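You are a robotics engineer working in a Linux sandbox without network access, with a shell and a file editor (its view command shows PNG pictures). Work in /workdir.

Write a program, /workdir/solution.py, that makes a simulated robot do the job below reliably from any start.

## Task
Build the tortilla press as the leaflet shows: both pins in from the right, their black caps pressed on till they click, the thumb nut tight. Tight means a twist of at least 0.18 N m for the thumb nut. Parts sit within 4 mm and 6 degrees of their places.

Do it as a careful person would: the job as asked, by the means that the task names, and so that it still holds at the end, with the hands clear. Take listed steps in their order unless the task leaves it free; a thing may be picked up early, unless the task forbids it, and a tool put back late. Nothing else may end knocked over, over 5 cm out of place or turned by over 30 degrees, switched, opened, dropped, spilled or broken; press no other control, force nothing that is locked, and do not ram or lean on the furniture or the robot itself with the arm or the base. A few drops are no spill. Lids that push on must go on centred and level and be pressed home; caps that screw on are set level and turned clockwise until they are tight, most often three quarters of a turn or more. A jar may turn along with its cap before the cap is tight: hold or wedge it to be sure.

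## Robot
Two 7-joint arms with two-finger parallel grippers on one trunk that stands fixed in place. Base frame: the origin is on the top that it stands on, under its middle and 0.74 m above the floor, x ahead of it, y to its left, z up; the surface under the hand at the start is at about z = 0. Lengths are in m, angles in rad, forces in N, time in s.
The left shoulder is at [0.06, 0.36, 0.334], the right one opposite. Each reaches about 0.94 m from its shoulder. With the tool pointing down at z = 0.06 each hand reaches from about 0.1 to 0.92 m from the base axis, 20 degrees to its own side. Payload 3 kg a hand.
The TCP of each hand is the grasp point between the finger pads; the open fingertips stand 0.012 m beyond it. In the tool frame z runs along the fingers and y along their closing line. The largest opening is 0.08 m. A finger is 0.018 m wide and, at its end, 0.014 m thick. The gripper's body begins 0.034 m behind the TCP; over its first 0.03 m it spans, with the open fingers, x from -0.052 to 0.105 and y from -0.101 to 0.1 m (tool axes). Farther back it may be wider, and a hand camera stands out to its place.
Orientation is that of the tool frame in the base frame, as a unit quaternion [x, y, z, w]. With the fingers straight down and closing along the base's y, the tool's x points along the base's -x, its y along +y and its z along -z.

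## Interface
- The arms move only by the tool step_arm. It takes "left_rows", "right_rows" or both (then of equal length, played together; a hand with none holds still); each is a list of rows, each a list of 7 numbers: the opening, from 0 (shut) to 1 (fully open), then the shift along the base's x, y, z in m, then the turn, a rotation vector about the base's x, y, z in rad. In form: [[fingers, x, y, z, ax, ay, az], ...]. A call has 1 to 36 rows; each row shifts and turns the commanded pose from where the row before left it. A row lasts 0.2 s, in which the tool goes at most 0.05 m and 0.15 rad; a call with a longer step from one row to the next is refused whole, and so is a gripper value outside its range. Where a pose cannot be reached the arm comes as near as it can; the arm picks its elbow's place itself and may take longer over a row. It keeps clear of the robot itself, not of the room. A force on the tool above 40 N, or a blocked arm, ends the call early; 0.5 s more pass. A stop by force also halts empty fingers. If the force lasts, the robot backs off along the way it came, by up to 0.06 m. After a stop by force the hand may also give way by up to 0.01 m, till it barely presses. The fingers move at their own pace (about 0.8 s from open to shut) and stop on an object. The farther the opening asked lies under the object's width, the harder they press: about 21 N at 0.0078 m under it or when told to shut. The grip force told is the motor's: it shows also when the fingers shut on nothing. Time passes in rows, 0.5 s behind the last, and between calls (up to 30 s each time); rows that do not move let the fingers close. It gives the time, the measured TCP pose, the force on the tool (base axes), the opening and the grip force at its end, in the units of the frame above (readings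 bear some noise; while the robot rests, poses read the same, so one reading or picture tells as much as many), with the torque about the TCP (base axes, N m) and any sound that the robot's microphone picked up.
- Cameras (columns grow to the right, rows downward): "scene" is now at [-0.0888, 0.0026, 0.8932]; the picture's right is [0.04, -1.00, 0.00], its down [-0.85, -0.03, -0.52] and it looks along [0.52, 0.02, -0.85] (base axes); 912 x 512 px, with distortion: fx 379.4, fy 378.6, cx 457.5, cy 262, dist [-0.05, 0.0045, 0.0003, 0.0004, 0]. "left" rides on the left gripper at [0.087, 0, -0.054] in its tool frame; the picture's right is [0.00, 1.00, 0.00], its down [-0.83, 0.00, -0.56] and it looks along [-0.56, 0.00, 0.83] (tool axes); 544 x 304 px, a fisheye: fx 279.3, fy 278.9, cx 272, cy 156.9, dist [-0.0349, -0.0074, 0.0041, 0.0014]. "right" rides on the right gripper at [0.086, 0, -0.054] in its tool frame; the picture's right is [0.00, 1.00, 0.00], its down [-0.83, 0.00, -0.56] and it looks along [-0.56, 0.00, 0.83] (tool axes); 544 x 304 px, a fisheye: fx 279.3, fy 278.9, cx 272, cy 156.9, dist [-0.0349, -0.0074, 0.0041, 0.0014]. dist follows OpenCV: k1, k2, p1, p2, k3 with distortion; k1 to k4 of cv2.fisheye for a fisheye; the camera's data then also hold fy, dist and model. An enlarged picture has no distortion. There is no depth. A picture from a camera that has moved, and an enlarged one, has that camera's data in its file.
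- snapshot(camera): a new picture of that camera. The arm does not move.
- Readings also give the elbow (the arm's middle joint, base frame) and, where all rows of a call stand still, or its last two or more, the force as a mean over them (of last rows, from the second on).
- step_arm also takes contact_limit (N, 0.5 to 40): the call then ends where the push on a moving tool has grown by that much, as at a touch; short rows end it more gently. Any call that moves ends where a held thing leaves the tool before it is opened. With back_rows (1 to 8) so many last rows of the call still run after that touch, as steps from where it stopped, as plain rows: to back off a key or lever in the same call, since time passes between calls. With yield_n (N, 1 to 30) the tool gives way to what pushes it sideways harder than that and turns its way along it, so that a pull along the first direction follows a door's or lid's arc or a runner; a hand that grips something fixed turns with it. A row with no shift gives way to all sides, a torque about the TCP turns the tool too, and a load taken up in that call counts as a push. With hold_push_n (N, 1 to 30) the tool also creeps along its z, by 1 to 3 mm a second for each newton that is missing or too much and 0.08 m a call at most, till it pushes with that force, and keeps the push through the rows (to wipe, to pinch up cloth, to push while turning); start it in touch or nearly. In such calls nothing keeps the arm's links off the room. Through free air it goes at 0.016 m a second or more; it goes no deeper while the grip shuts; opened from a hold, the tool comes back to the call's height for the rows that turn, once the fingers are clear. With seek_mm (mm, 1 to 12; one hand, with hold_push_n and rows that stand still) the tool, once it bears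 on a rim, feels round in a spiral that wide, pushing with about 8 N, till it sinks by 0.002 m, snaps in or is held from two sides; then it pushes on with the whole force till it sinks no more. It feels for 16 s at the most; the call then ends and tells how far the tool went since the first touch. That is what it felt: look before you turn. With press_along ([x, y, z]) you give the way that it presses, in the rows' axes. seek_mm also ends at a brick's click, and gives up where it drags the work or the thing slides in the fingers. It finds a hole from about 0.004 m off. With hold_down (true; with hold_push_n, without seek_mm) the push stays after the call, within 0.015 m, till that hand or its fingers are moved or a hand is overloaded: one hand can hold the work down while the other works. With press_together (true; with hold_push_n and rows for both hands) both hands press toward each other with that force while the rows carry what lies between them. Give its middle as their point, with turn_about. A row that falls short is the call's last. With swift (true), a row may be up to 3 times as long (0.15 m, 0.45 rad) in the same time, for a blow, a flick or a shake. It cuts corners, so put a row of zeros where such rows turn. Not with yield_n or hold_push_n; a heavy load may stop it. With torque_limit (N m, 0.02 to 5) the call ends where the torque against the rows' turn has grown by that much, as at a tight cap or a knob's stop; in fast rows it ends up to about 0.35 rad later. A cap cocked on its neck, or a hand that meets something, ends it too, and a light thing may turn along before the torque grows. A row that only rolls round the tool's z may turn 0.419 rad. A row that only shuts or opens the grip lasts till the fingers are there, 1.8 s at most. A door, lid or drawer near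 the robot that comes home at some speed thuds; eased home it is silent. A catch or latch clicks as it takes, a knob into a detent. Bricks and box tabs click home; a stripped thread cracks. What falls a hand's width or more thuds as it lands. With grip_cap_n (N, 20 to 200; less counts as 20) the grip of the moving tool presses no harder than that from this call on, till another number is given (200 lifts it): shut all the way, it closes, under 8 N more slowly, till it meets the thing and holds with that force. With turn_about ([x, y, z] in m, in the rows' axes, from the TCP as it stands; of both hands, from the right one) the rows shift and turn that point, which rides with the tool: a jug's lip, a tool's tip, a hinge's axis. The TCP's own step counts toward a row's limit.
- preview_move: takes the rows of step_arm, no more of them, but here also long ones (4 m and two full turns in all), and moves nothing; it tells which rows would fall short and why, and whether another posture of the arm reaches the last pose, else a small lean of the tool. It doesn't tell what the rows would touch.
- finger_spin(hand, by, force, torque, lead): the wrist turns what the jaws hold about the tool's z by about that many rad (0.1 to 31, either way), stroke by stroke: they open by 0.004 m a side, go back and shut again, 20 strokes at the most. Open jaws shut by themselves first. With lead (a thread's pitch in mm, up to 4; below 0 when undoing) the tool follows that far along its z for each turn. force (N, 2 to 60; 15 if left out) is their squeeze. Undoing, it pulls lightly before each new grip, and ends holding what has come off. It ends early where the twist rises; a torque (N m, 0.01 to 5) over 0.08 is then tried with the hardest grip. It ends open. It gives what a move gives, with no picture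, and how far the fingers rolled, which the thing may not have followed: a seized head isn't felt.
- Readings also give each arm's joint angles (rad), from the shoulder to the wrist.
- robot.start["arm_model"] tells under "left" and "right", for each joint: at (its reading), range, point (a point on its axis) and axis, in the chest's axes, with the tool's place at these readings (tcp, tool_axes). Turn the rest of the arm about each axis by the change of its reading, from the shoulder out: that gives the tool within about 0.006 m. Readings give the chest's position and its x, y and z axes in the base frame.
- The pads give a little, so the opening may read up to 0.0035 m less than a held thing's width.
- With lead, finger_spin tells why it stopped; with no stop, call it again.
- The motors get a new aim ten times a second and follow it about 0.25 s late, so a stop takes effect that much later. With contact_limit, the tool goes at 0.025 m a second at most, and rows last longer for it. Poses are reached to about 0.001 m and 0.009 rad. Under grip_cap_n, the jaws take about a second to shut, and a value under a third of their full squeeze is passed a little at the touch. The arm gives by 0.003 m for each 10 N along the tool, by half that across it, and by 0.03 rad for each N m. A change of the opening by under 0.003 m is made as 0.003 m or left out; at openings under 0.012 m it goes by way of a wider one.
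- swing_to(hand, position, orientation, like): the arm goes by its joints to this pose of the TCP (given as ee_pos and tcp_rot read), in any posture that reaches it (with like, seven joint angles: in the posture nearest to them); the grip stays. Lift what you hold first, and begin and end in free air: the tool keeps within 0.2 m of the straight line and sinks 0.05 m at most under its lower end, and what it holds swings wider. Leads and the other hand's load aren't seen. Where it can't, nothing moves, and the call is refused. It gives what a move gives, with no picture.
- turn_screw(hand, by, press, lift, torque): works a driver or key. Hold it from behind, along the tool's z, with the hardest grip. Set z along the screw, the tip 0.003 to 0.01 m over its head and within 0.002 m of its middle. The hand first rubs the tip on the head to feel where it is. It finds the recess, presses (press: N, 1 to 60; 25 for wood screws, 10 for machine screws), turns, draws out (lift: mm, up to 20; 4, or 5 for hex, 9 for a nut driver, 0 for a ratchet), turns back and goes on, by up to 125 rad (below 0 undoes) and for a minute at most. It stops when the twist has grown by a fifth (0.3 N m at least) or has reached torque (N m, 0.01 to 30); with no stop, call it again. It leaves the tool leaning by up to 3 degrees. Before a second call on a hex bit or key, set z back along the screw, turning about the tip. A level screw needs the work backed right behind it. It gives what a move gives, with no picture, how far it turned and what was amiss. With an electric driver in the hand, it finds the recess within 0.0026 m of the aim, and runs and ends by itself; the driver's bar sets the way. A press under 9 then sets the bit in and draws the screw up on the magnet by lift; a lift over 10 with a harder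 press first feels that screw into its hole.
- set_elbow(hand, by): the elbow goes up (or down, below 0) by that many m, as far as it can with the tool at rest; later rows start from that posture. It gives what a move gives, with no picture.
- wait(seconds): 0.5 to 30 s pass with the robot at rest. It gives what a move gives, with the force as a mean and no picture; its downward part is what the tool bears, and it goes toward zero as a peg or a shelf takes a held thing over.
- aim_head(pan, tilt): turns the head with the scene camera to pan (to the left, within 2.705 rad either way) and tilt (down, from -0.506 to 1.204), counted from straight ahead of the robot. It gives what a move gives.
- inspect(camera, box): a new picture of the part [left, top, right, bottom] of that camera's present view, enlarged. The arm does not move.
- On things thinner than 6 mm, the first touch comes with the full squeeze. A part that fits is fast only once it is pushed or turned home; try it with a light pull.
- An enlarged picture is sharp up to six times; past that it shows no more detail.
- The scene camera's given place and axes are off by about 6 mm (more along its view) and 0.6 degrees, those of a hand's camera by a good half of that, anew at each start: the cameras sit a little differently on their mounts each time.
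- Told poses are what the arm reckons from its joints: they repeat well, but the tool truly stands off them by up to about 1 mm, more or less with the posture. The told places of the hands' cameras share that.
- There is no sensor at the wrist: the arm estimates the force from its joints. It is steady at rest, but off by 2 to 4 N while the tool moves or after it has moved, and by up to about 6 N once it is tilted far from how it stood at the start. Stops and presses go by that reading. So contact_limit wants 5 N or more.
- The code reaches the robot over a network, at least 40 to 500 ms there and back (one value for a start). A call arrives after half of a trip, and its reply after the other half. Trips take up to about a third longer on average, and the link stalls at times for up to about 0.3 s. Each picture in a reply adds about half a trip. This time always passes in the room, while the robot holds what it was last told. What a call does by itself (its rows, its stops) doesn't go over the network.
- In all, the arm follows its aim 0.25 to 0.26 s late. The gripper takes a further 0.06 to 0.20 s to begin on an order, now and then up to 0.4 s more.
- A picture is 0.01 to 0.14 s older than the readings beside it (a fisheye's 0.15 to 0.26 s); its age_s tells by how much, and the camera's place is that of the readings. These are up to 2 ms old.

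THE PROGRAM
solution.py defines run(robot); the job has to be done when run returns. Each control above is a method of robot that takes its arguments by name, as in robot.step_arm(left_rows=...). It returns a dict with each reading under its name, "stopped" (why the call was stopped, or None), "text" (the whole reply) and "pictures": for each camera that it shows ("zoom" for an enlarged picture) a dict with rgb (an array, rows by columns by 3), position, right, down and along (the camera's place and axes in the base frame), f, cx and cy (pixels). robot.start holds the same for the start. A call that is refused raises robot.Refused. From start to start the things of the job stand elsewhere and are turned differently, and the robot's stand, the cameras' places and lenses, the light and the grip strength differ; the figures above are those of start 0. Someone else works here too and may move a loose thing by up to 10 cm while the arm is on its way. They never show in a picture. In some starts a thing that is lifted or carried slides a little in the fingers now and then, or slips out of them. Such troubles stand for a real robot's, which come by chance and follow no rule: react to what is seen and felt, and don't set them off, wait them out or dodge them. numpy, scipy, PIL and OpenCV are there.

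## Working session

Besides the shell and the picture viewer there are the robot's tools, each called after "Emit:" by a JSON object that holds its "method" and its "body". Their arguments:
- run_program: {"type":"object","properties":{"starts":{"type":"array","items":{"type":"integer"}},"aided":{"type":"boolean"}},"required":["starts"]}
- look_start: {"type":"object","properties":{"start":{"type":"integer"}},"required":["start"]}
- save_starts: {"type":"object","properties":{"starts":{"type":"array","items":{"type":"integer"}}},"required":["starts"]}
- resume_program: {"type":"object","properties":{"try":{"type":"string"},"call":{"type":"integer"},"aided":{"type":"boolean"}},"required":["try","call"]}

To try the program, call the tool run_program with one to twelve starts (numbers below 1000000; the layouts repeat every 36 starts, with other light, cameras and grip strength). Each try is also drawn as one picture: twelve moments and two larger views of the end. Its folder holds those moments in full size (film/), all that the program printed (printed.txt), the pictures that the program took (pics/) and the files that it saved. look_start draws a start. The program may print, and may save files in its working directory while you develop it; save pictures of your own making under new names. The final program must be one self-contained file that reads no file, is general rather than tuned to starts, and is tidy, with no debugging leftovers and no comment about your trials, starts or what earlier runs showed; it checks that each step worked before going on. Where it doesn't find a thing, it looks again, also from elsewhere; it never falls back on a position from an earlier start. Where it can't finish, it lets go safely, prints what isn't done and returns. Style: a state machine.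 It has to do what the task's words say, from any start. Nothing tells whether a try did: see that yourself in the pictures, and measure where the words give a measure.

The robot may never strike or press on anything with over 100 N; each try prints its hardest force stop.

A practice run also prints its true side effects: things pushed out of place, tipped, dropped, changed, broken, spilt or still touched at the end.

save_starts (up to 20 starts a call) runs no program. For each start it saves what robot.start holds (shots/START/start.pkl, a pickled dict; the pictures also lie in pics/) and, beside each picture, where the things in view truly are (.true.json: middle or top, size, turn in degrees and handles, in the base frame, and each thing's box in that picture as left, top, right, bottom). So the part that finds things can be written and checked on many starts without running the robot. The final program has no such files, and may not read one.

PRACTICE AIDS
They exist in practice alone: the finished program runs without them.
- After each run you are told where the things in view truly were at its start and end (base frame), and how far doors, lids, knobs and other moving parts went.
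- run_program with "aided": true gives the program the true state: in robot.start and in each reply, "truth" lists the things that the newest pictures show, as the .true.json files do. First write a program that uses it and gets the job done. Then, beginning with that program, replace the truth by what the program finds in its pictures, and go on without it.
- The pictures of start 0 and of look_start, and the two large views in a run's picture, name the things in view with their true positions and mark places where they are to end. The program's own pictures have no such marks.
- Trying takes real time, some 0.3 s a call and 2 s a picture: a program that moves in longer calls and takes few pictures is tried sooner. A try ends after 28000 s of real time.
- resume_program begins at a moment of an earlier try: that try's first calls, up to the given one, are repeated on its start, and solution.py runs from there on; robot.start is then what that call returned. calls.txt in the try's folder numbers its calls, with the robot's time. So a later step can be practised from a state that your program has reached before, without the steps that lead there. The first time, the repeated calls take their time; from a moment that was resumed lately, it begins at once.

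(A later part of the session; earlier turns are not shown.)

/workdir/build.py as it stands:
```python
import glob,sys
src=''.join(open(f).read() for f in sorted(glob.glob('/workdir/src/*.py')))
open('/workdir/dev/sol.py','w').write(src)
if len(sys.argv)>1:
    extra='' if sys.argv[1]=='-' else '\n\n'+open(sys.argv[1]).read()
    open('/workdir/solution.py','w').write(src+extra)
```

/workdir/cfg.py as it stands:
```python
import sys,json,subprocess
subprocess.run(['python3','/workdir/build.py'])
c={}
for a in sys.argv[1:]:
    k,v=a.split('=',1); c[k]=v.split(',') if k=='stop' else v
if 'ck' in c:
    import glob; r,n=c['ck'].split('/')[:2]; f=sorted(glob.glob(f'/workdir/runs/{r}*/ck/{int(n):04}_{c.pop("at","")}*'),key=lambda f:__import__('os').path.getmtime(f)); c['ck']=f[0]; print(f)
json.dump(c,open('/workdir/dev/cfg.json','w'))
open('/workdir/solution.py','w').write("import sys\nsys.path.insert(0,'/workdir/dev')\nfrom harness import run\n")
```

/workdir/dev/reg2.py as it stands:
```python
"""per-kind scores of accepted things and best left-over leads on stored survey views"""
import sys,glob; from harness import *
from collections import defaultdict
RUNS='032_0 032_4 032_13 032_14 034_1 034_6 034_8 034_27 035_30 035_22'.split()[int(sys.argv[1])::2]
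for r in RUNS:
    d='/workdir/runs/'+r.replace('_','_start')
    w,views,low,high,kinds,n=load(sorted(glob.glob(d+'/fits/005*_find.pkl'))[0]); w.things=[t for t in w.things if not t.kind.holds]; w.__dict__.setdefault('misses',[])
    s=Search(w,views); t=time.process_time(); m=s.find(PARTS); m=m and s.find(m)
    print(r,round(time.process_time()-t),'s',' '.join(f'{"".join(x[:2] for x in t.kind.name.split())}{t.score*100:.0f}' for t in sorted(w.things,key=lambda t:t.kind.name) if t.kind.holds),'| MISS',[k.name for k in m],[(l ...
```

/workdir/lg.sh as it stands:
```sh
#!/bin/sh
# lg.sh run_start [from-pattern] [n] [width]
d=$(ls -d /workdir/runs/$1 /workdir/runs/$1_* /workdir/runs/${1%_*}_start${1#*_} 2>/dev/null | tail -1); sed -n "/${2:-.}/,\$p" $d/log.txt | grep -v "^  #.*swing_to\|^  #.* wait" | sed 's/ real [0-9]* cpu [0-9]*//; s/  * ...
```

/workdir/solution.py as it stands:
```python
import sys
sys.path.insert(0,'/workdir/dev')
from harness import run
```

```bash
cd /workdir/dev && cat both.sh; timeout 570 bash both.sh reg2.py 2>&1 | tail -45 | cut -c1-200
```

```text
(OMP_NUM_THREADS=1 python3 $1 0 "${@:2}" >/tmp/o0 2>&1 & OMP_NUM_THREADS=1 python3 $1 1 "${@:2}" > /tmp/o1 2>&1; wait); cat /tmp/o0 /tmp/o1
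032_0 60 s bl92 ca89 ca75 do75 do73 le89 lopi97 pl84 regr87 shpi95 shpo82 shpo82 tapo117 tapo115 thnu93 | MISS [] []
032_13 59 s bl92 ca84 ca80 do85 do80 le90 lopi97 pl87 regr88 shpi93 shpo87 shpo89 tapo113 tapo111 thnu92 | MISS [] []
034_1 59 s bl89 ca87 ca85 do85 do78 le90 lopi95 pl84 regr82 shpi95 shpo87 shpo85 tapo114 tapo114 thnu91 | MISS [] []
034_8 66 s bl94 ca87 ca88 do87 do78 le92 lopi91 pl80 regr87 shpi90 shpo86 tapo115 tapo113 thnu93 | MISS ['short post'] [('short post', 0.45, 710, -357, 32), ('short post', 0.51, 727, -364, 14), ('shor
035_30 69 s bl86 ca89 ca89 do84 le91 lopi95 pl86 regr86 shpi99 shpo89 shpo84 tapo114 tapo115 thnu92 | MISS ['dowel'] [('dowel', 0.32, 315, 203, 3), ('dowel', 0.35, 317, 178, 11), ('dowel', 0.65, 316, 
032_4 59 s bl89 ca86 ca88 do87 do74 le91 lopi92 pl79 regr89 shpi91 shpo84 shpo82 tapo113 tapo112 thnu93 | MISS [] []
032_14 59 s bl94 ca83 ca89 do82 do77 le91 lopi93 pl86 regr83 shpi94 shpo84 shpo83 tapo113 tapo113 thnu92 | MISS [] []
034_6 66 s bl82 ca89 ca86 do85 le92 lopi93 pl85 regr81 shpi93 shpo81 shpo80 tapo114 tapo114 thnu93 | MISS ['dowel'] [('dowel', 0.36, 206, 264, 24), ('dowel', 0.5, 232, 265, 54), ('dowel', 0.59, 209, 2
034_27 68 s ca88 ca69 do85 le90 lopi97 pl86 regr89 shpi99 shpo84 shpo79 tapo115 tapo114 thnu93 | MISS ['block', 'dowel'] [('block', 0.5, 231, 332, 7), ('block', 0.63, 236, 320, 13), ('dowel', 0.64, 29
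035_22 77 s bl94 ca93 ca92 le92 lopi88 pl90 regr89 shpi91 shpo89 tapo116 tapo113 thnu93 | MISS ['short post', 'dowel', 'dowel'] [('short post', 0.38, 529, -89, 31), ('dowel', 0.52, 233, 334, 18), ('do
```

```bash
cd /workdir && python3 cfg.py keep=1 && cp -r src src_049; rm -rf runs/03[0-9]_*/pics runs/04[0-6]_*/pics; df -h /workdir | tail -1
```

```text
/dev/vda        252G   34G   48G  42% /
```

Emit:
{"method": "run_program", "body": {"starts": [102,103,104,105,106,107,108,109]}}

```text
start 102: the program ran to its end; ended at 1375 s after 737 calls; force stops 0; side effects: none; picture: runs/049_start102/film.png
truly, at the start (base frame, m): short post middle [0.631, -0.22, 0.029], turned 9.0 degrees; tall post middle [0.558, -0.191, 0.058], turned 90.0 degrees; short post middle [0.487, -0.365, 0.023], turned 34.0 degrees; tall post middle [0.558, -0.131, 0.058], turned 90.0 degrees; press plate middle [0.413, -0.168, 0.027], turned 81.0 degrees; dowel middle [0.317, 0.19, 0.018], turned -170.0 degrees; dowel middle [0.354, 0.163, 0.024], turned 119.0 degrees; pressure block middle [0.224, 0.349, 0.007], turned -109.0 degrees; press lever middle [0.479, 0.24, 0.038], turned 175.0 degrees; red grip middle [0.412, 0.146, 0.021], turned -151.0 degrees; long pin middle [0.62, 0.288, 0.022], turned 73.0 degrees; short pin middle [0.565, 0.256, 0.022], turned 86.0 degrees; thumb nut middle [0.371, 0.434, 0.009], turned -43.0 degrees; pin cap middle [0.597, -0.335, 0.015], turned 25.0 degrees; pin cap middle [0.603, -0.29, 0.015], turned -2.0 degrees; pin board middle [0.49, 0.284, 0.012], turned 90.0 degrees
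truly, at the end (base frame, m): short post middle [0.582, 0.092, 0.037], turned 90.0 degrees; tall post middle [0.382, 0.001, 0.064], turned 90.0 degrees; short post middle [0.582, -0.044, 0.037], turned 90.0 degrees; tall post middle [0.382, 0.048, 0.064], turned 90.0 degrees; press plate middle [0.504, 0.023, 0.053], turned 90.0 degrees; dowel middle [0.488, -0.015, 0.076], turned -143.0 degrees; dowel middle [0.488, 0.06, 0.076], turned 29.0 degrees; pressure block middle [0.489, 0.023, 0.081], turned -90.0 degrees; press lever middle [0.485, 0.025, 0.12], turned 90.0 degrees; red grip middle [0.588, 0.025, 0.125], turned -180.0 degrees; long pin middle [0.582, 0.024, 0.042], turned 85.0 degrees; short pin middle [0.382, 0.025, 0.099], turned 5.0 degrees; thumb nut middle [0.588, 0.024, 0.146], turned -159.0 degrees; pin cap middle [0.582, -0.066, 0.042], turned 180.0 degrees; pin cap middle [0.382, -0.02, 0.099], turned -180.0 degrees; pin board middle [0.49, 0.284, 0.012], turned 90.0 degrees
built 15

start 103: the program ran to its end; ended at 1237 s after 645 calls; force stops 0; side effects: none; picture: runs/049_start103/film.png
truly, at the start (base frame, m): short post middle [0.481, -0.161, 0.029], turned 73.0 degrees; tall post middle [0.592, -0.192, 0.058], turned 88.0 degrees; short post middle [0.629, -0.342, 0.029], turned 176.0 degrees; tall post middle [0.595, -0.132, 0.058], turned 88.0 degrees; press plate middle [0.416, -0.311, 0.027], turned 9.0 degrees; dowel middle [0.412, 0.264, 0.024], turned -133.0 degrees; dowel middle [0.354, 0.33, 0.024], turned -3.0 degrees; pressure block middle [0.446, 0.254, 0.013], turned 87.0 degrees; press lever middle [0.513, 0.286, 0.038], turned 177.0 degrees; red grip middle [0.266, 0.314, 0.015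], turned -139.0 degrees; long pin middle [0.633, 0.277, 0.022], turned 79.0 degrees; short pin middle [0.576, 0.249, 0.022], turned 84.0 degrees; thumb nut middle [0.376, 0.415, 0.012], turned -36.0 degrees; pin cap middle [0.656, -0.276, 0.015], turned 8.0 degrees; pin cap middle [0.635, -0.102, 0.015], turned -30.0 degrees; pin board middle [0.503, 0.281, 0.012], turned 87.0 degrees
truly, at the end (base frame, m): short post middle [0.582, 0.092, 0.037], turned 90.0 degrees; tall post middle [0.382, 0.001, 0.064], turned 90.0 degrees; short post middle [0.582, -0.044, 0.037], turned -90.0 degrees; tall post middle [0.382, 0.048, 0.064], turned 90.0 degrees; press plate middle [0.504, 0.023, 0.053], turned 90.0 degrees; dowel middle [0.488, 0.061, 0.076], turned -153.0 degrees; dowel middle [0.488, -0.015, 0.076], turned 67.0 degrees; pressure block middle [0.488, 0.023, 0.081], turned 90.0 degrees; press lever middle [0.486, 0.025, 0.12], turned 90.0 degrees; red grip middle [0.588, 0.025, 0.125], turned 64.0 degrees; long pin middle [0.582, 0.023, 0.042], turned 86.0 degrees; short pin middle [0.382, 0.024, 0.099], turned 4.0 degrees; thumb nut middle [0.588, 0.024, 0.146], turned 176.0 degrees; pin cap middle [0.582, -0.067, 0.042], turned -180.0 degrees; pin cap middle [0.382, -0.021, 0.099], turned 0.0 degrees; pin board middle [0.503, 0.281, 0.012], turned 87.0 degrees
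built 15

start 104: the program ran to its end; ended at 1167 s after 646 calls; force stops 0; side effects: none; picture: runs/049_start104/film.png
truly, at the start (base frame, m): short post middle [0.645, -0.346, 0.029], turned 109.0 degrees; tall post middle [0.561, -0.207, 0.058], turned 92.0 degrees; short post middle [0.63, -0.24, 0.029], turned 9.0 degrees; tall post middle [0.559, -0.147, 0.058], turned 92.0 degrees; press plate middle [0.426, -0.199, 0.027], turned -14.0 degrees; dowel middle [0.335, 0.17, 0.024], turned -62.0 degrees; dowel middle [0.376, 0.287, 0.024], turned 7.0 degrees; pressure block middle [0.435, 0.254, 0.013], turned 90.0 degrees; press lever middle [0.5, 0.29, 0.038], turned 180.0 degrees; red grip middle [0.281, 0.294, 0.015], turned 35.0 degrees; long pin middle [0.62, 0.288, 0.022], turned 77.0 degrees; short pin middle [0.565, 0.256, 0.022], turned 86.0 degrees; thumb nut middle [0.318, 0.419, 0.01], turned -85.0 degrees; pin cap middle [0.598, -0.301, 0.015], turned 77.0 degrees; pin cap middle [0.661, -0.173, 0.009], turned 135.0 degrees; pin board middle [0.49, 0.284, 0.012], turned 90.0 degrees
truly, at the end (base frame, m): short post middle [0.582, -0.044, 0.037], turned 90.0 degrees; tall post middle [0.382, 0.001, 0.064], turned 90.0 degrees; short post middle [0.582, 0.092, 0.037], turned 90.0 degrees; tall post middle [0.382, 0.048, 0.064], turned 90.0 degrees; press plate middle [0.504, 0.023, 0.053], turned 90.0 degrees; dowel middle [0.489, 0.061, 0.076], turned -76.0 degrees; dowel middle [0.488, -0.015, 0.076], turned -15.0 degrees; pressure block middle [0.489, 0.023, 0.081], turned 90.0 degrees; press lever middle [0.485, 0.025, 0.12], turned 90.0 degrees; red grip middle [0.587, 0.024, 0.125], turned 161.0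 degrees; long pin middle [0.582, 0.023, 0.042], turned 86.0 degrees; short pin middle [0.382, 0.024, 0.099], turned 3.0 degrees; thumb nut middle [0.588, 0.024, 0.146], turned 52.0 degrees; pin cap middle [0.382, -0.02, 0.099], turned 180.0 degrees; pin cap middle [0.581, -0.067, 0.042], turned 0.0 degrees; pin board middle [0.49, 0.284, 0.012], turned 90.0 degrees
built 15

start 105: the program ran to its end; ended at 1127 s after 663 calls; force stops 0; side effects: none; picture: runs/049_start105/film.png
truly, at the start (base frame, m): short post middle [0.587, -0.334, 0.029], turned -70.0 degrees; tall post middle [0.632, -0.194, 0.058], turned 91.0 degrees; short post middle [0.537, -0.347, 0.029], turned -71.0 degrees; tall post middle [0.631, -0.134, 0.058], turned 91.0 degrees; press plate middle [0.491, -0.227, 0.027], turned 91.0 degrees; dowel middle [0.444, 0.27, 0.024], turned -159.0 degrees; dowel middle [0.421, 0.333, 0.024], turned -65.0 degrees; pressure block middle [0.494, 0.254, 0.013], turned 87.0 degrees; press lever middle [0.561, 0.287, 0.038], turned 177.0 degrees; red grip middle [0.377, 0.324, 0.018], turned -50.0 degrees; long pin middle [0.68, 0.279, 0.022], turned 66.0 degrees; short pin middle [0.624, 0.25, 0.022], turned 82.0 degrees; thumb nut middle [0.349, 0.393, 0.006], turned 61.0 degrees; pin cap middle [0.689, -0.328, 0.015], turned 115.0 degrees; pin cap middle [0.709, -0.174, 0.015], turned -98.0 degrees; post board middle [0.552, -0.226, 0.013], turned 91.0 degrees
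truly, at the end (base frame, m): short post middle [0.631, 0.093, 0.037], turned -90.0 degrees; tall post middle [0.432, 0.0, 0.064], turned 90.0 degrees; short post middle [0.632, -0.043, 0.037], turned 90.0 degrees; tall post middle [0.432, 0.047, 0.064], turned 90.0 degrees; press plate middle [0.554, 0.025, 0.053], turned 90.0 degrees; dowel middle [0.444, 0.27, 0.024], turned -159.0 degrees; dowel middle [0.421, 0.333, 0.024], turned -65.0 degrees; pressure block middle [0.494, 0.254, 0.013], turned 87.0 degrees; press lever middle [0.561, 0.287, 0.038], turned 177.0 degrees; red grip middle [0.377, 0.324, 0.018], turned -50.0 degrees; long pin middle [0.632, 0.033, 0.042], turned 21.0 degrees; short pin middle [0.624, 0.25, 0.022], turned 88.0 degrees; thumb nut middle [0.349, 0.393, 0.006], turned 61.0 degrees; pin cap middle [0.5, -0.202, 0.015], turned 91.0 degrees; pin cap middle [0.709, -0.174, 0.015], turned -98.0 degrees; pin board middle [0.55, 0.282, 0.012], turned 87.0 degrees
Trouble: the cap of the long pin does not go in
Trouble: the long pin cannot be pushed home
Trouble: the long pin cannot be pushed home
Trouble: the long pin cannot be pushed home
Trouble: the cap of the long pin does not go in
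Trouble: the long pin cannot be pushed home
Trouble: the long pin cannot be pushed home
Trouble: the cap of the long pin does not go in
Trouble: the long pin cannot be pushed home
Trouble: the long pin cannot be pushed home
Trouble: the long pin cannot be pushed home
Trouble: the long pin cannot be pushed home
Trouble: the long pin cannot be pushed home
Trouble: the long pin cannot be pushed home
Trouble: the long pin cannot be pushed home
built 6

start 106: the program ran to its end; ended at 1249 s after 663 calls; force stops 0; side effects: none; picture: runs/049_start106/film.png
truly, at the start (base frame, m): short post middle [0.536, -0.371, 0.012], turned 86.0 degrees; tall post middle [0.578, -0.189, 0.058], turned 92.0 degrees; short post middle [0.546, -0.237, 0.03], turned -38.0 degrees; tall post middle [0.576, -0.129, 0.058], turned 92.0 degrees; press plate middle [0.43, -0.289, 0.027], turned -179.0 degrees; dowel middle [0.376, 0.355, 0.024], turned 75.0 degrees; dowel middle [0.335, 0.272, 0.024], turned 13.0 degrees; pressure block middle [0.435, 0.254, 0.013], turned 90.0 degrees; press lever middle [0.508, 0.25, 0.038], turned 172.0 degrees; red grip middle [0.269, 0.31, 0.015], turned -9.0 degrees; long pin middle [0.62, 0.288, 0.022], turned 79.0 degrees; short pin middle [0.565, 0.256, 0.022], turned 87.0 degrees; thumb nut middle [0.364, 0.407, 0.012], turned -158.0 degrees; pin cap middle [0.66, -0.326, 0.015], turned 63.0 degrees; pin cap middle [0.65, -0.209, 0.015], turned -21.0 degrees; post board middle [0.499, -0.222, 0.013], turned 92.0 degrees
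truly, at the end (base frame, m): short post middle [0.582, -0.044, 0.037], turned -90.0 degrees; tall post middle [0.382, 0.001, 0.064], turned 90.0 degrees; short post middle [0.582, 0.092, 0.037], turned -90.0 degrees; tall post middle [0.382, 0.048, 0.064], turned 90.0 degrees; press plate middle [0.504, 0.023, 0.053], turned 90.0 degrees; dowel middle [0.488, -0.015, 0.076], turned -91.0 degrees; dowel middle [0.488, 0.061, 0.076], turned -96.0 degrees; pressure block middle [0.489, 0.022, 0.081], turned -90.0 degrees; press lever middle [0.487, 0.024, 0.12], turned 89.0 degrees; red grip middle [0.59, 0.023, 0.125], turned -167.0 degrees; long pin middle [0.582, 0.023, 0.042], turned 86.0 degrees; short pin middle [0.383, 0.025, 0.099], turned 180.0 degrees; thumb nut middle [0.59, 0.023, 0.146], turned 43.0 degrees; pin cap middle [0.582, -0.068, 0.042], turned 180.0 degrees; pin cap middle [0.383, -0.02, 0.099], turned 0.0 degrees; pin board middle [0.49, 0.284, 0.012], turned 90.0 degrees
Trouble: the right arm was stopped on its way: stopped (right hand): the held thing left the tool; the commanded pose is now the measured one
built 15

start 107: the program ran to its end; ended at 1268 s after 674 calls; force stops 0; side effects: none; picture: runs/049_start107/film.png
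truly, at the start (base frame, m): short post middle [0.518, -0.345, 0.029], turned 104.0 degrees; tall post middle [0.563, -0.201, 0.058], turned 88.0 degrees; short post middle [0.608, -0.293, 0.029], turned -77.0 degrees; tall post middle [0.565, -0.141, 0.058], turned 88.0 degrees; press plate middle [0.435, -0.153, 0.027], turned -90.0 degrees; dowel middle [0.424, 0.162, 0.024], turned 23.0 degrees; dowel middle [0.348, 0.353, 0.024], turned 79.0 degrees; pressure block middle [0.437, 0.281, 0.013], turned 74.0 degrees; press lever middle [0.5, 0.29, 0.038], turned 180.0 degrees; red grip middle [0.273, 0.312, 0.015], turned -40.0 degrees; long pin middle [0.62, 0.288, 0.022], turned 68.0 degrees; short pin middle [0.565, 0.256, 0.022], turned 84.0 degrees; thumb nut middle [0.414, 0.452, 0.006], turned 78.0 degrees; pin cap middle [0.667, -0.307, 0.009], turned 98.0 degrees; pin cap middle [0.664, -0.22, 0.009], turned -10.0 degrees; pin board middle [0.49, 0.284, 0.012], turned 90.0 degrees
truly, at the end (base frame, m): short post middle [0.582, -0.044, 0.037], turned 90.0 degrees; tall post middle [0.382, 0.001, 0.064], turned 90.0 degrees; short post middle [0.582, 0.092, 0.037], turned -90.0 degrees; tall post middle [0.383, 0.048, 0.064], turned 90.0 degrees; press plate middle [0.504, 0.023, 0.053], turned 90.0 degrees; dowel middle [0.488, 0.061, 0.076], turned 53.0 degrees; dowel middle [0.488, -0.015, 0.076], turned -79.0 degrees; pressure block middle [0.488, 0.023, 0.081], turned -89.0 degrees; press lever middle [0.488, 0.024, 0.12], turned 90.0 degrees; red grip middle [0.59, 0.024, 0.125], turned 172.0 degrees; long pin middle [0.582, 0.023, 0.042], turned 85.0 degrees; short pin middle [0.384, 0.025, 0.099], turned 180.0 degrees; thumb nut middle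 [0.59, 0.024, 0.145], turned -21.0 degrees; pin cap middle [0.582, -0.068, 0.042], turned 0.0 degrees; pin cap middle [0.383, -0.02, 0.099], turned 180.0 degrees; pin board middle [0.49, 0.284, 0.012], turned 90.0 degrees
Trouble: the red grip is not where it was
built 15

start 108: the program ran to its end; ended at 1894 s after 846 calls; force stops 0; side effects: none; picture: runs/049_start108/film.png
truly, at the start (base frame, m): short post middle [0.763, -0.335, 0.013], turned -110.0 degrees; tall post middle [0.62, -0.196, 0.058], turned 90.0 degrees; short post middle [0.671, -0.046, 0.013], turned -9.0 degrees; tall post middle [0.62, -0.136, 0.058], turned 90.0 degrees; press plate middle [0.498, -0.276, 0.027], turned 176.0 degrees; dowel middle [0.356, 0.252, 0.005], turned 95.0 degrees; dowel middle [0.356, 0.36, 0.005], turned 85.0 degrees; pressure block middle [0.474, 0.205, 0.013], turned 73.0 degrees; press lever middle [0.55, 0.29, 0.038], turned -180.0 degrees; red grip middle [0.246, 0.263, 0.015], turned 10.0 degrees; long pin middle [0.67, 0.288, 0.022], turned 83.0 degrees; short pin middle [0.615, 0.256, 0.022], turned 88.0 degrees; thumb nut middle [0.38, 0.41, 0.012], turned 167.0 degrees; pin cap middle [0.684, -0.251, 0.015], turned -175.0 degrees; pin cap middle [0.715, -0.197, 0.012], turned -3.0 degrees; pin board middle [0.54, 0.284, 0.012], turned 90.0 degrees
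truly, at the end (base frame, m): short post middle [0.632, -0.044, 0.037], turned -90.0 degrees; tall post middle [0.432, 0.001, 0.064], turned 90.0 degrees; short post middle [0.632, 0.092, 0.037], turned -90.0 degrees; tall post middle [0.432, 0.048, 0.064], turned 90.0 degrees; press plate middle [0.554, 0.023, 0.053], turned 90.0 degrees; dowel middle [0.538, -0.015, 0.076], turned -30.0 degrees; dowel middle [0.538, 0.061, 0.076], turned 115.0 degrees; pressure block middle [0.539, 0.023, 0.081], turned 90.0 degrees; press lever middle [0.536, 0.025, 0.12], turned 90.0 degrees; red grip middle [0.638, 0.025, 0.125], turned -153.0 degrees; long pin middle [0.632, 0.023, 0.042], turned 85.0 degrees; short pin middle [0.432, 0.025, 0.099], turned 4.0 degrees; thumb nut middle [0.639, 0.024, 0.146], turned 43.0 degrees; pin cap middle [0.632, -0.067, 0.042], turned 0.0 degrees; pin cap middle [0.432, -0.02, 0.099], turned 180.0 degrees; pin board middle [0.54, 0.284, 0.012], turned 90.0 degrees
Trouble: the left arm was stopped on its way: stopped (left hand): the held thing left the tool; the commanded pose is now the measured one
Trouble: the right arm was stopped on its way: stopped (right hand): the held thing left the tool; the commanded pose is now the measured one
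Trouble: the right arm was stopped on its way: stopped (right hand): the held thing left the tool; the commanded pose is now the measured one
Trouble: the left hand fell short: stopped in row 5 (left hand): the held thing left the tool; the commanded pose is now the measured one
Trouble: the red grip is not where it was
built 15

start 109: the program ran to its end; ended at 1233 s after 667 calls; force stops 0; side effects: none; picture: runs/049_start109/film.png
truly, at the start (base frame, m): short post middle [0.65, -0.35, 0.029], turned 29.0 degrees; tall post middle [0.569, -0.213, 0.058], turned 92.0 degrees; short post middle [0.496, -0.138, 0.029], turned -46.0 degrees; tall post middle [0.566, -0.153, 0.058], turned 92.0 degrees; press plate middle [0.425, -0.311, 0.027], turned 174.0 degrees; dowel middle [0.372, 0.334, 0.024], turned -10.0 degrees; dowel middle [0.329, 0.187, 0.024], turned -31.0 degrees; pressure block middle [0.397, 0.14, 0.012], turned -179.0 degrees; press lever middle [0.5, 0.29, 0.038], turned 180.0 degrees; red grip middle [0.204, 0.272, 0.015], turned -132.0 degrees; long pin middle [0.62, 0.288, 0.022], turned 82.0 degrees; short pin middle [0.565, 0.256, 0.022], turned 88.0 degrees; thumb nut middle [0.34, 0.398, 0.012], turned 23.0 degrees; pin cap middle [0.632, -0.304, 0.015], turned -42.0 degrees; pin cap middle [0.677, -0.235, 0.009], turned -93.0 degrees; pin board middle [0.49, 0.284, 0.012], turned 90.0 degrees
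truly, at the end (base frame, m): short post middle [0.582, -0.045, 0.037], turned 90.0 degrees; tall post middle [0.382, 0.001, 0.064], turned 90.0 degrees; short post middle [0.582, 0.092, 0.037], turned -90.0 degrees; tall post middle [0.382, 0.048, 0.064], turned 90.0 degrees; press plate middle [0.504, 0.024, 0.053], turned 90.0 degrees; dowel middle [0.488, -0.014, 0.076], turned -81.0 degrees; dowel middle [0.488, 0.062, 0.076], turned -103.0 degrees; pressure block middle [0.488, 0.025, 0.081], turned -90.0 degrees; press lever middle [0.486, 0.025, 0.12], turned 90.0 degrees; red grip middle [0.588, 0.025, 0.125], turned -88.0 degrees; long pin middle [0.582, 0.023, 0.042], turned 82.0 degrees; short pin middle [0.382, 0.025, 0.099], turned 4.0 degrees; thumb nut middle [0.588, 0.024, 0.146], turned -139.0 degrees; pin cap middle [0.382, -0.02, 0.099], turned 180.0 degrees; pin cap middle [0.582, -0.068, 0.042], turned 180.0 degrees; pin board middle [0.49, 0.284, 0.012], turned 90.0 degrees
built 15
```

```bash
cd /workdir; ./lg.sh 049_105 "choose .plate" 175 190 | grep -vE "swing_to|resight"
```

```text
== #144 choose [plate]
 plan plate [492.9 -226.3 16. ] 2s right 2.5 g 0.5 (0, -1, 0, 0) pick 0.1/0 place 2.0/0 
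== #144 approach [plate]
 #145 t244 r 1r [0. 0. 0.] -> [632.4 -43.2 108.4] F[-0.9 1.3 -2.4] w45.8 
 #149 t250 r 6r [-0.1 -0.4 -30.1] -> [476.6 -226.7 82.8] F[1.8 -0.4 -0.3] w45.8 
== #150 grasp [plate]
 #151 t253 r 5r [0. 0.2 -30. ] {'contact_limit': 8} -> [476.3 -226.5 53. ] F[-1.2 0.3 -1.3] w45.8 
 #152 t255 r 1r [0. 0. 0.] -> [476.3 -226.4 53. ] F[-1.8 0. -0.9] w29.9 G33 
 #153 t256 r 5r [0. 0. 44.] -> [476.7 -226.9 96.9] F[0.8 -0.3 -8.4] w29.9 G33 
== #153 carry [plate]
 load True 0.77 d [-0.5 -0.2 -0.1] [0.1 -0. -0. ]
== #157 line_up [plate]
 load True 0.83 d [-0.3 -0. -0.1] [-0. -0.2 0. ]
 register 0.85 148/181 221/250 d [0.1 -0.2 -0.1] [0. -0. 0.] at [530.3 24.6 -0.1] head [-0.2 -0.2 -0.2]
 #160 t281 r 6r [0. -0.4 -40.3] -> [537.9 24.1 110.9] F[1.1 -0.7 -7.8] w29.9 G33 
 load True 0.82 d [-0.1 -0. 0. ] [0. -0.1 -0. ]
 register 0.83 156/190 196/232 d [0.2 -0.2 0.1] [0. -0. -0.] at [530.5 24.4 0. ] head [-0. -0.5 -0.1]
 #163 t288 r 5r [0.2 -0.3 0.2] -> [537.8 24.1 110.9] F[1.1 -0.7 -8. ] w29.9 G33 
== #163 insert [plate]
 #164 t289 r 3r [-2.5 2.5 1. ] {'contact_limit': 8} -> [535.5 26.3 112. ] F[1.9 -0.3 -6.7] w29.9 G33 
 #165 t291 r 4r [0. -4.1 -5.7] {'contact_limit': 8} -> [535.5 21.7 106.7] F[-1.8 0.5 -5.5] w29.9 G33 
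 #166 t292 r 3r [0. -3.7 0. ] {'contact_limit': 8} -> [536.3 18.8 106.4] F[0.5 2.1 -3.6] w29.9 G33 
 #167 t294 r 4r [0. 4.1 -6.3] {'contact_limit': 8} -> [536.1 22.4 100. ] F[1.6 -1.5 -4.1] w29.9 G33 
 #168 t296 r 6r [2.5 1.2 -17.8] {'contact_limit': 8} -> [538.4 23.8 82.2] F[1. 0.1 -4.1] w29.9 G33 
 #169 t297 r 1r [0. 0. 0.] -> [538.4 23.8 82.2] F[0.6 1.2 -0.6] w45.8 
 #170 t298 r 6r [0.1 0.1 60. ] -> [538.6 23.8 142.1] F[0.5 -0.7 -2. ] w45.8 
== #170 verify [plate]
 register 0.85 286/338 221/254 d [0.1 0. 0.1] [-0. 0. -0.] at [530.6 24.4 0.1] head [0. -0.3 -0.1]
 confirm plate 0.80 0.81/0.59/1.0 0.78/0.48/0.3 off [0.1 -0.6 -0. ] [0.1 0. 0.1]
== #172 tick_off [plate]
== #172 choose [long pin]
 plan long pin [680.6 281.4 21.9] 5s left 1.5 g 0.0 (0, 1, 280, 0) pick 0.2/10 place 1.3/10 
== #172 approach [long pin]
 #175 t307 l 1r [0. 0. 0.] -> [419.9 359.9 420. ] F[-1. 1.5 1.1] w24.4 
 #179 t315 l 6r [-0.7 -6.3 -29.5] -> [681.1 300.8 55.4] F[-0.7 -0.3 2.2] w24.4 
== #180 grasp [long pin]
 #181 t319 l 5r [-0.5 -5.3 -29.6] {'contact_limit': 8} -> [680.9 295.8 25.4] F[-1.1 0.5 1.7] w24.4 
 #182 t320 l 1r [0. 0. 0.] -> [680.9 295.8 25.3] F[-1.1 0.5 1.7] w6.9 G33 
 #183 t322 l 7r [0. 0. 62.] -> [680.2 296.1 87.3] F[0.1 -1.6 -1.9] w6.9 G33 
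== #183 carry [long pin]
 load True 0.85 d [0. 0.2 -0. ] [0. 0.1 -0.2]
== #186 line_up [long pin]
 load True 0.77 d [0. -0. -0.] [-0. 0.1 0.1]
 register 0.82 0/0 536/650 d [0. 0.3 -0. ] [0. -0. 0.] at [530.6 24.8 0.1] head [-0. -0. -0.1]
 confirm left short post 0.90 0.00/0.00/0.0 0.90/0.71/0.6 off [-0.1 -0.2 -0. ] [0.1 -0. 0.2]
 #189 t341 l 6r [-0.3 0.4 -40.3] -> [632.6 217.8 45.3] F[-1.1 -0.5 -0.4] w6.9 G32 
 load True 0.75 d [-0. 0. -0.1] [-0. 0. 0.]
 register 0.81 2/10 537/650 d [-0. -0.1 0. ] [0. -0. 0.] at [530.5 24.6 0.1] head [-0. -0.2 -0.1]
 confirm left short post 0.90 0.00/0.00/0.0 0.90/0.71/0.6 off [-0.2 -0.2 -0. ] [0. -0. 0.4]
== #191 insert [long pin]
 #192 t362 l 20r [0.3 -88.7 0. ] {'contact_limit': 8} -> [632.6 129.1 45.1] F[-1.3 0.3 0. ] w6.9 G33 
 #193 t363 l 1r [0. 0. 0.] -> [632.6 129.1 45.2] F[-1.3 0.3 0.9] w23.9 
 #194 t365 l 7r [-0.1 10.5 59.1] -> [632.4 139.4 104.5] F[1.3 -0.8 1.4] w23.9 
== #194 push_pin [long pin]
 #195 t366 l 1r [0. 0. 0.] -> [632.4 139.4 104.4] F[1.1 -0.8 1.4] w0.0 G25 
 #198 t372 l 6r [0. 0. -40.] -> [631.4 228.1 48.1] F[-0.8 -1.9 1.8] w0.0 G25 
 #199 t377 l 22r [0.3 -99.5 0. ] {'contact_limit': 8} -> [632.3 129.2 48. ] F[-2.4 0.2 1.7] w0.0 G25 
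 #200 t378 l 5r [-0.1 25. 26. ] -> [632.2 154. 74.3] F[-3.1 -1.8 0. ] w0.0 G25 
== #200 verify [long pin]
 register 0.81 68/84 528/646 d [-0.3 -0.3 -0.1] [-0. 0. -0.1] at [530.2 24.3 0. ] head [-0.3 -0.4 -0.4]
 confirm left short post 0.84 0.87/0.90/0.6 0.80/0.71/0.5 off [-0.1 -0.7 0.2] [0.2 0.2 0.1]
 confirm long pin 0.63 0.73/0.85/0.3 0.55/0.69/0.5 off [-0.8 -0.7 0.1] [-0.1 -0. -0.3]
== #202 tick_off [long pin]
== #202 choose [cap of the long pin]
 plan cap [710.2 -172.9 15. ] 19s right 5.0 g 0.7 (0, 1, 0, 0) pick 0.3/0 place 0.5/0 [480. -35. 61.]
 plan cap [691. -326.6 14.9] 4s right 1.5 g 0.6 (0, 1, 280, 0) pick 0.3/10 place 0.5/10 
== #202 approach [cap of the long pin]
 #205 t400 r 1r [0. 0. 0.] -> [420. -360. 419.9] F[1.9 -0.5 -2. ] w33.8 
== #208 choose [cap of the long pin]
 plan cap [689.6 -326.3 13.3] 1s right 1.3 g 0.9 (0, 1, 80, 0) pick 0.1/6 place 0.3/10 
== #208 approach [cap of the long pin]
 #209 t408 r 1r [0. 0. 0.] -> [680.3 -320.8 83. ] F[0.7 0.7 -1.9] w33.8 
 #213 t413 r 5r [0.1 -0.6 -28.4] -> [696.8 -329.9 53.8] F[-0.8 -1.2 -3.2] w33.8 
== #214 grasp [cap of the long pin]
 #215 t417 r 5r [-4.7 2.4 -29.7] {'contact_limit': 8} -> [692. -328.3 24.7] F[-0.2 -0.4 -2.8] w33.8 
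 #216 t418 r 1r [0. 0. 0.] -> [692. -328. 24.3] F[0.9 1.1 -2.9] w17.0 G33 
 #217 t420 r 5r [0. 0. 44.] -> [692.3 -327.5 67.9] F[-0.6 -0.5 -3. ] w17.0 G33 
== #217 carry [cap of the long pin]
 load True 0.68 d [-0. -0.2 -0.1] [-0. -8.1 -0.2]
== #220 brace [cap of the long pin]
 #221 t428 l 1r [0. 0. 0.] -> [419.8 360.2 420.2] F[0.5 -0.7 2. ] w0.0 G26 
 #224 t434 l 6r [0. 0. -40.] -> [632.2 148.3 47.9] F[-0.2 -1.6 2.1] w0.0 G26 
 #225 t436 l 6r [0. -18. 0.] {'contact_limit': 8} -> [631.9 130.7 47.8] F[-1.2 -1.2 1. ] w0.0 G26 
== #225 line_up [cap of the long pin]
 load True 0.69 d [-0. 0. -0.1] [0. 0. 0.]
 register 0.80 90/124 477/584 d [-0.2 0.9 0.3] [-0. 0. 0.1] at [530. 25.3 0.3] head [-0.3 0.5 -0.2]
 confirm long pin 0.88 0.86/0.77/0.1 0.94/0.65/0.0 off [-0.2 0.1 -0.1] [0.6 0. 0.3]
 #228 t440 r 6r [1.4 1. -41.2] -> [633. -82.3 50.8] F[3. 0.7 -2.4] w17.0 G33 
 load True 0.71 d [-0. 0. -0.1] [0. -0. 0.]
 register 0.82 90/109 453/551 d [0.2 0.9 -0.9] [0. 0. 0.] at [530.2 26.2 -0.5] head [-0.5 1.2 -0.4]
 confirm long pin 0.84 0.87/0.09/0.0 0.00/0.00/0.0 off [0.1 0.5 0.3] [-0. -0. -0.1]
 #231 t445 r 5r [0. 0.9 0.6] -> [633. -82.3 50.7] F[2.9 0.6 -2.4] w17.0 G33 
== #231 insert [cap of the long pin]
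 #232 t447 r 6r [-0.1 18. 0. ] {'contact_limit': 16.0} -> [634.5 -70.9 50.8] F[-1.3 -1. -1.2] w17.0 G33 STOP
  6 (right hand): touch
 #233 t448 r 5r [0. -4. 0.] -> [634.1 -74.6 50.8] F[-0.1 1.6 -1.6] w17.0 G34 
 #234 t450 l 4r [-1.6 -7.6 0.4] {'contact_limit': 8} -> [632.3 131.6 47.8] F[-0.6 3.9 -0.4] w0.0 G26 
 #235 t452 r 5r [0. 11.2 0. ] {'contact_limit': 16.0} -> [635.9 -71.2 51.1] F[0.3 -14.5 -1.3] w17.0 G33 
PRINT Trouble: the cap of the long pin does not go in
== #235 recover [cap of the long pin]
 #236 t453 l 2r [0. 18. 0.] -> [632. 147.4 47.9] F[-2.1 -2.7 0.4] w0.0 G26 
 #237 t454 l 5r [0. 0. 40.] -> [632.2 147.8 88.3] F[-1. -1.6 0.5] w0.0 G26 
 #238 t455 r 2r [0. -18.1 0. ] -> [634.3 -82. 51.2] F[1.5 0.1 -2.9] w17.0 G33 
 #239 t457 r 5r [-1.4 -1.9 40.6] -> [633.2 -84. 91. ] F[0.2 1.3 -2.5] w17.0 G33 
== #239 carry [cap of the long pin]
 load True 0.67 d [0. -0. 0.1] [-0. -0.1 -0. ]
== #242 brace [cap of the long pin]
 #243 t463 l 1r [0. 0. 0.] -> [632.2 147.8 88.2] F[-0.9 -1.5 0.6] w0.0 G26 
 #246 t467 l 6r [0. 0. -40.] -> [632.2 150. 47.9] F[-2.4 -1.7 0.6] w0.0 G26 
 #247 t469 l 6r [0.1 -18. 0. ] {'contact_limit': 8} -> [632.1 131.9 47.6] F[-0.3 -1.9 1.4] w0.0 G25 
== #247 line_up [cap of the long pin]
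 load True 0.71 d [-0. -0.1 -0. ] [0. 0.1 0. ]
 register 0.80 99/124 477/596 d [0.1 -1.1 0.7] [-0. 0. 0.] at [530.3 25. 0.2] head [-0.2 0.1 -0.1]
 confirm long pin 0.83 0.83/0.75/0.1 0.80/0.76/0.0 off [-0.6 1.4 0. ] [0.5 0. 0.2]
 #250 t473 r 6r [-0.2 -1.1 -40.5] -> [632.4 -82.8 50.5] F[0. -2. -1.5] w17.0 G33 
 load True 0.73 d [0. -0.1 0.1] [0. -0.1 0.1]
 register 0.82 96/116 466/563 d [-0.1 0.3 -0.3] [0. 0. 0.] at [530.2 25.3 -0.1] head [-0.3 0.4 -0.3]
 confirm long pin 0.76 0.00/0.00/0.0 0.80/0.76/0.0 off [-0.6 1.4 0.1] [0.5 0. 0.2]
 #253 t477 r 5r [-0.2 0.4 -0.3] -> [632.4 -82.8 50.4] F[0. -1.9 -1.6] w17.0 G33 
== #253 insert [cap of the long pin]
 #254 t479 r 6r [-0.1 17.9 0. ] {'contact_limit': 16.0} -> [634. -70.2 50.6] F[-0.7 -13.3 0. ] w17.0 G33 
 #255 t481 r 5r [0. -4. 0.] -> [634.1 -71.7 50.9] F[-0.6 -8.1 -1.2] w17.0 G33 
 #256 t482 l 3r [0. 0. 0.] {'contact_limit': 8} -> [633.1 136.5 47.7] F[0.3 6.9 2.3] w0.0 G25 
PRINT Trouble: the long pin cannot be pushed home
== #256 recover [cap of the long pin]
 #257 t483 l 2r [-0.1 18. 0. ] -> [631.8 150.4 47.9] F[-0.2 -2.8 0.4] w0.0 G26 
 #258 t485 l 5r [0. 0. 40.] -> [631.6 150.1 87.7] F[-0.8 -2.1 0.1] w0.0 G26 
 #259 t486 r 1r [0.1 -13.9 0. ] -> [632.4 -82.2 50.5] F[0.7 -1.5 -1.8] w17.0 G33 
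 #260 t488 r 5r [0.4 0.7 40.8] -> [632.7 -81.5 91.1] F[1.1 -0.7 -4.2] w17.0 G33 
== #260 carry [cap of the long pin]
 load True 0.67 d [0. -0.1 0.1] [-0. -0. -0.1]
== #263 brace [cap of the long pin]
 #264 t493 l 1r [0. 0. 0.] -> [631.7 150.1 87.7] F[-0.6 -2. 0. ] w0.0 G26 
 #267 t497 l 6r [0. 0. -40.] -> [632.1 149.5 47.8] F[0. -1.5 1.5] w0.0 G25 
 #268 t499 l 6r [0.1 -18. 0. ] {'contact_limit': 8} -> [631.7 131.4 47.6] F[-0.6 -0.9 1.3] w0.0 G26 
== #268 line_up [cap of the long pin]
 load True 0.72 d [-0. -0.1 -0. ] [-0. 0.1 -0.1]
 register 0.81 100/124 487/597 d [0.2 -0.3 0. ] [-0. -0. -0.] at [530.3 25. -0.1] head [-0.2 0. -0.2]
 confirm long pin 0.84 0.84/0.68/0.1 0.00/0.00/0.0 off [-0.6 1.4 0. ] [0.4 0. 0. ]
 #271 t504 r 6r [-0.2 -0.4 -39.9] -> [632.2 -82.7 50.5] F[1.4 0.1 -1.8] w17.0 G33 
 load True 0.70 d [0. -0. 0.] [0. -0. 0.1]
 register 0.82 92/113 463/561 d [0. 0.1 0. ] [0. 0. -0.] at [530.4 25.1 -0.1] head [-0.2 0.2 -0.2]
 confirm long pin 0.79 0.86/0.48/0.0 0.00/0.00/0.0 off [-0.6 1.4 0.1] [0.5 0. 0.1]
== #273 insert [cap of the long pin]
 #274 t508 r 6r [-0.1 17.5 0. ] {'contact_limit': 16.0} -> [633.7 -71.2 50.2] F[0.6 -13.1 -0.2] w17.0 G32 
 #275 t510 r 5r [0. -4. 0.] -> [633.4 -73.4 49.8] F[0. -7.8 -1.2] w17.0 G33 
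 #276 t511 l 3r [0. 0. 0.] {'contact_limit': 8} -> [632.6 135.8 47.8] F[0.6 6.5 1.4] w0.0 G26 
PRINT Trouble: the long pin cannot be pushed home
== #276 recover [cap of the long pin]
 #277 t512 l 2r [-0.1 18. 0. ] -> [632. 149.6 47.7] F[-0.7 -2.3 0.3] w0.0 G26 
 #278 t514 l 5r [0. 0. 40.] -> [632.2 150. 87.7] F[0.3 -2.2 0.4] w0.0 G26 
 #279 t515 r 1r [0.1 -13.5 0. ] -> [632.1 -82.6 50.9] F[0.8 1.3 -1.1] w17.0 G33 
 #280 t517 r 5r [0.2 0.4 39.9] -> [632.4 -82.7 90.4] F[-1. 1.3 -1.6] w17.0 G33 
== #280 set_aside [cap of the long pin]
== #284 lay_down [cap of the long pin]
 load True 0.71 d [0. 0.1 -0. ] [0. -0.1 0.1]
 #286 t532 r 1r [0.1 0.1 0. ] -> [499.8 -130. 68.1] F[0.4 -0.3 -3.6] w17.0 G33 
 #287 t535 r 4r [0. 0. -44.5] {'contact_limit': 8} -> [500.3 -129.7 24.9] F[1. 0.4 -0.7] w17.0 G33 STOP
  4 (right hand): touch
 #288 t536 r 1r [0. 0. 0.] -> [500.2 -129.7 24.8] F[0.6 0.4 -1.2] w34.0 
 #289 t538 r 6r [1.6 -2. 59.9] -> [501.4 -132.5 84.7] F[1.8 1.3 -4.2] w34.0 
== #289 choose [cap of the long pin]
 plan cap [500.5 -129.5 15.5] 0s right 1.4 g 0.4 (0, 1, 290, 0) pick 0.6/20 place 0.3/20 
== #289 approach [cap of the long pin]
 #290 t539 r 1r [0. 0. 0.] -> [501.3 -132.4 84.7] F[1.7 1.3 -4.2] w34.0 
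 #294 t547 r 6r [-2.6 11.1 -28.7] -> [498.1 -141.8 50.7] F[1.1 0.2 -0.9] w34.0 
```

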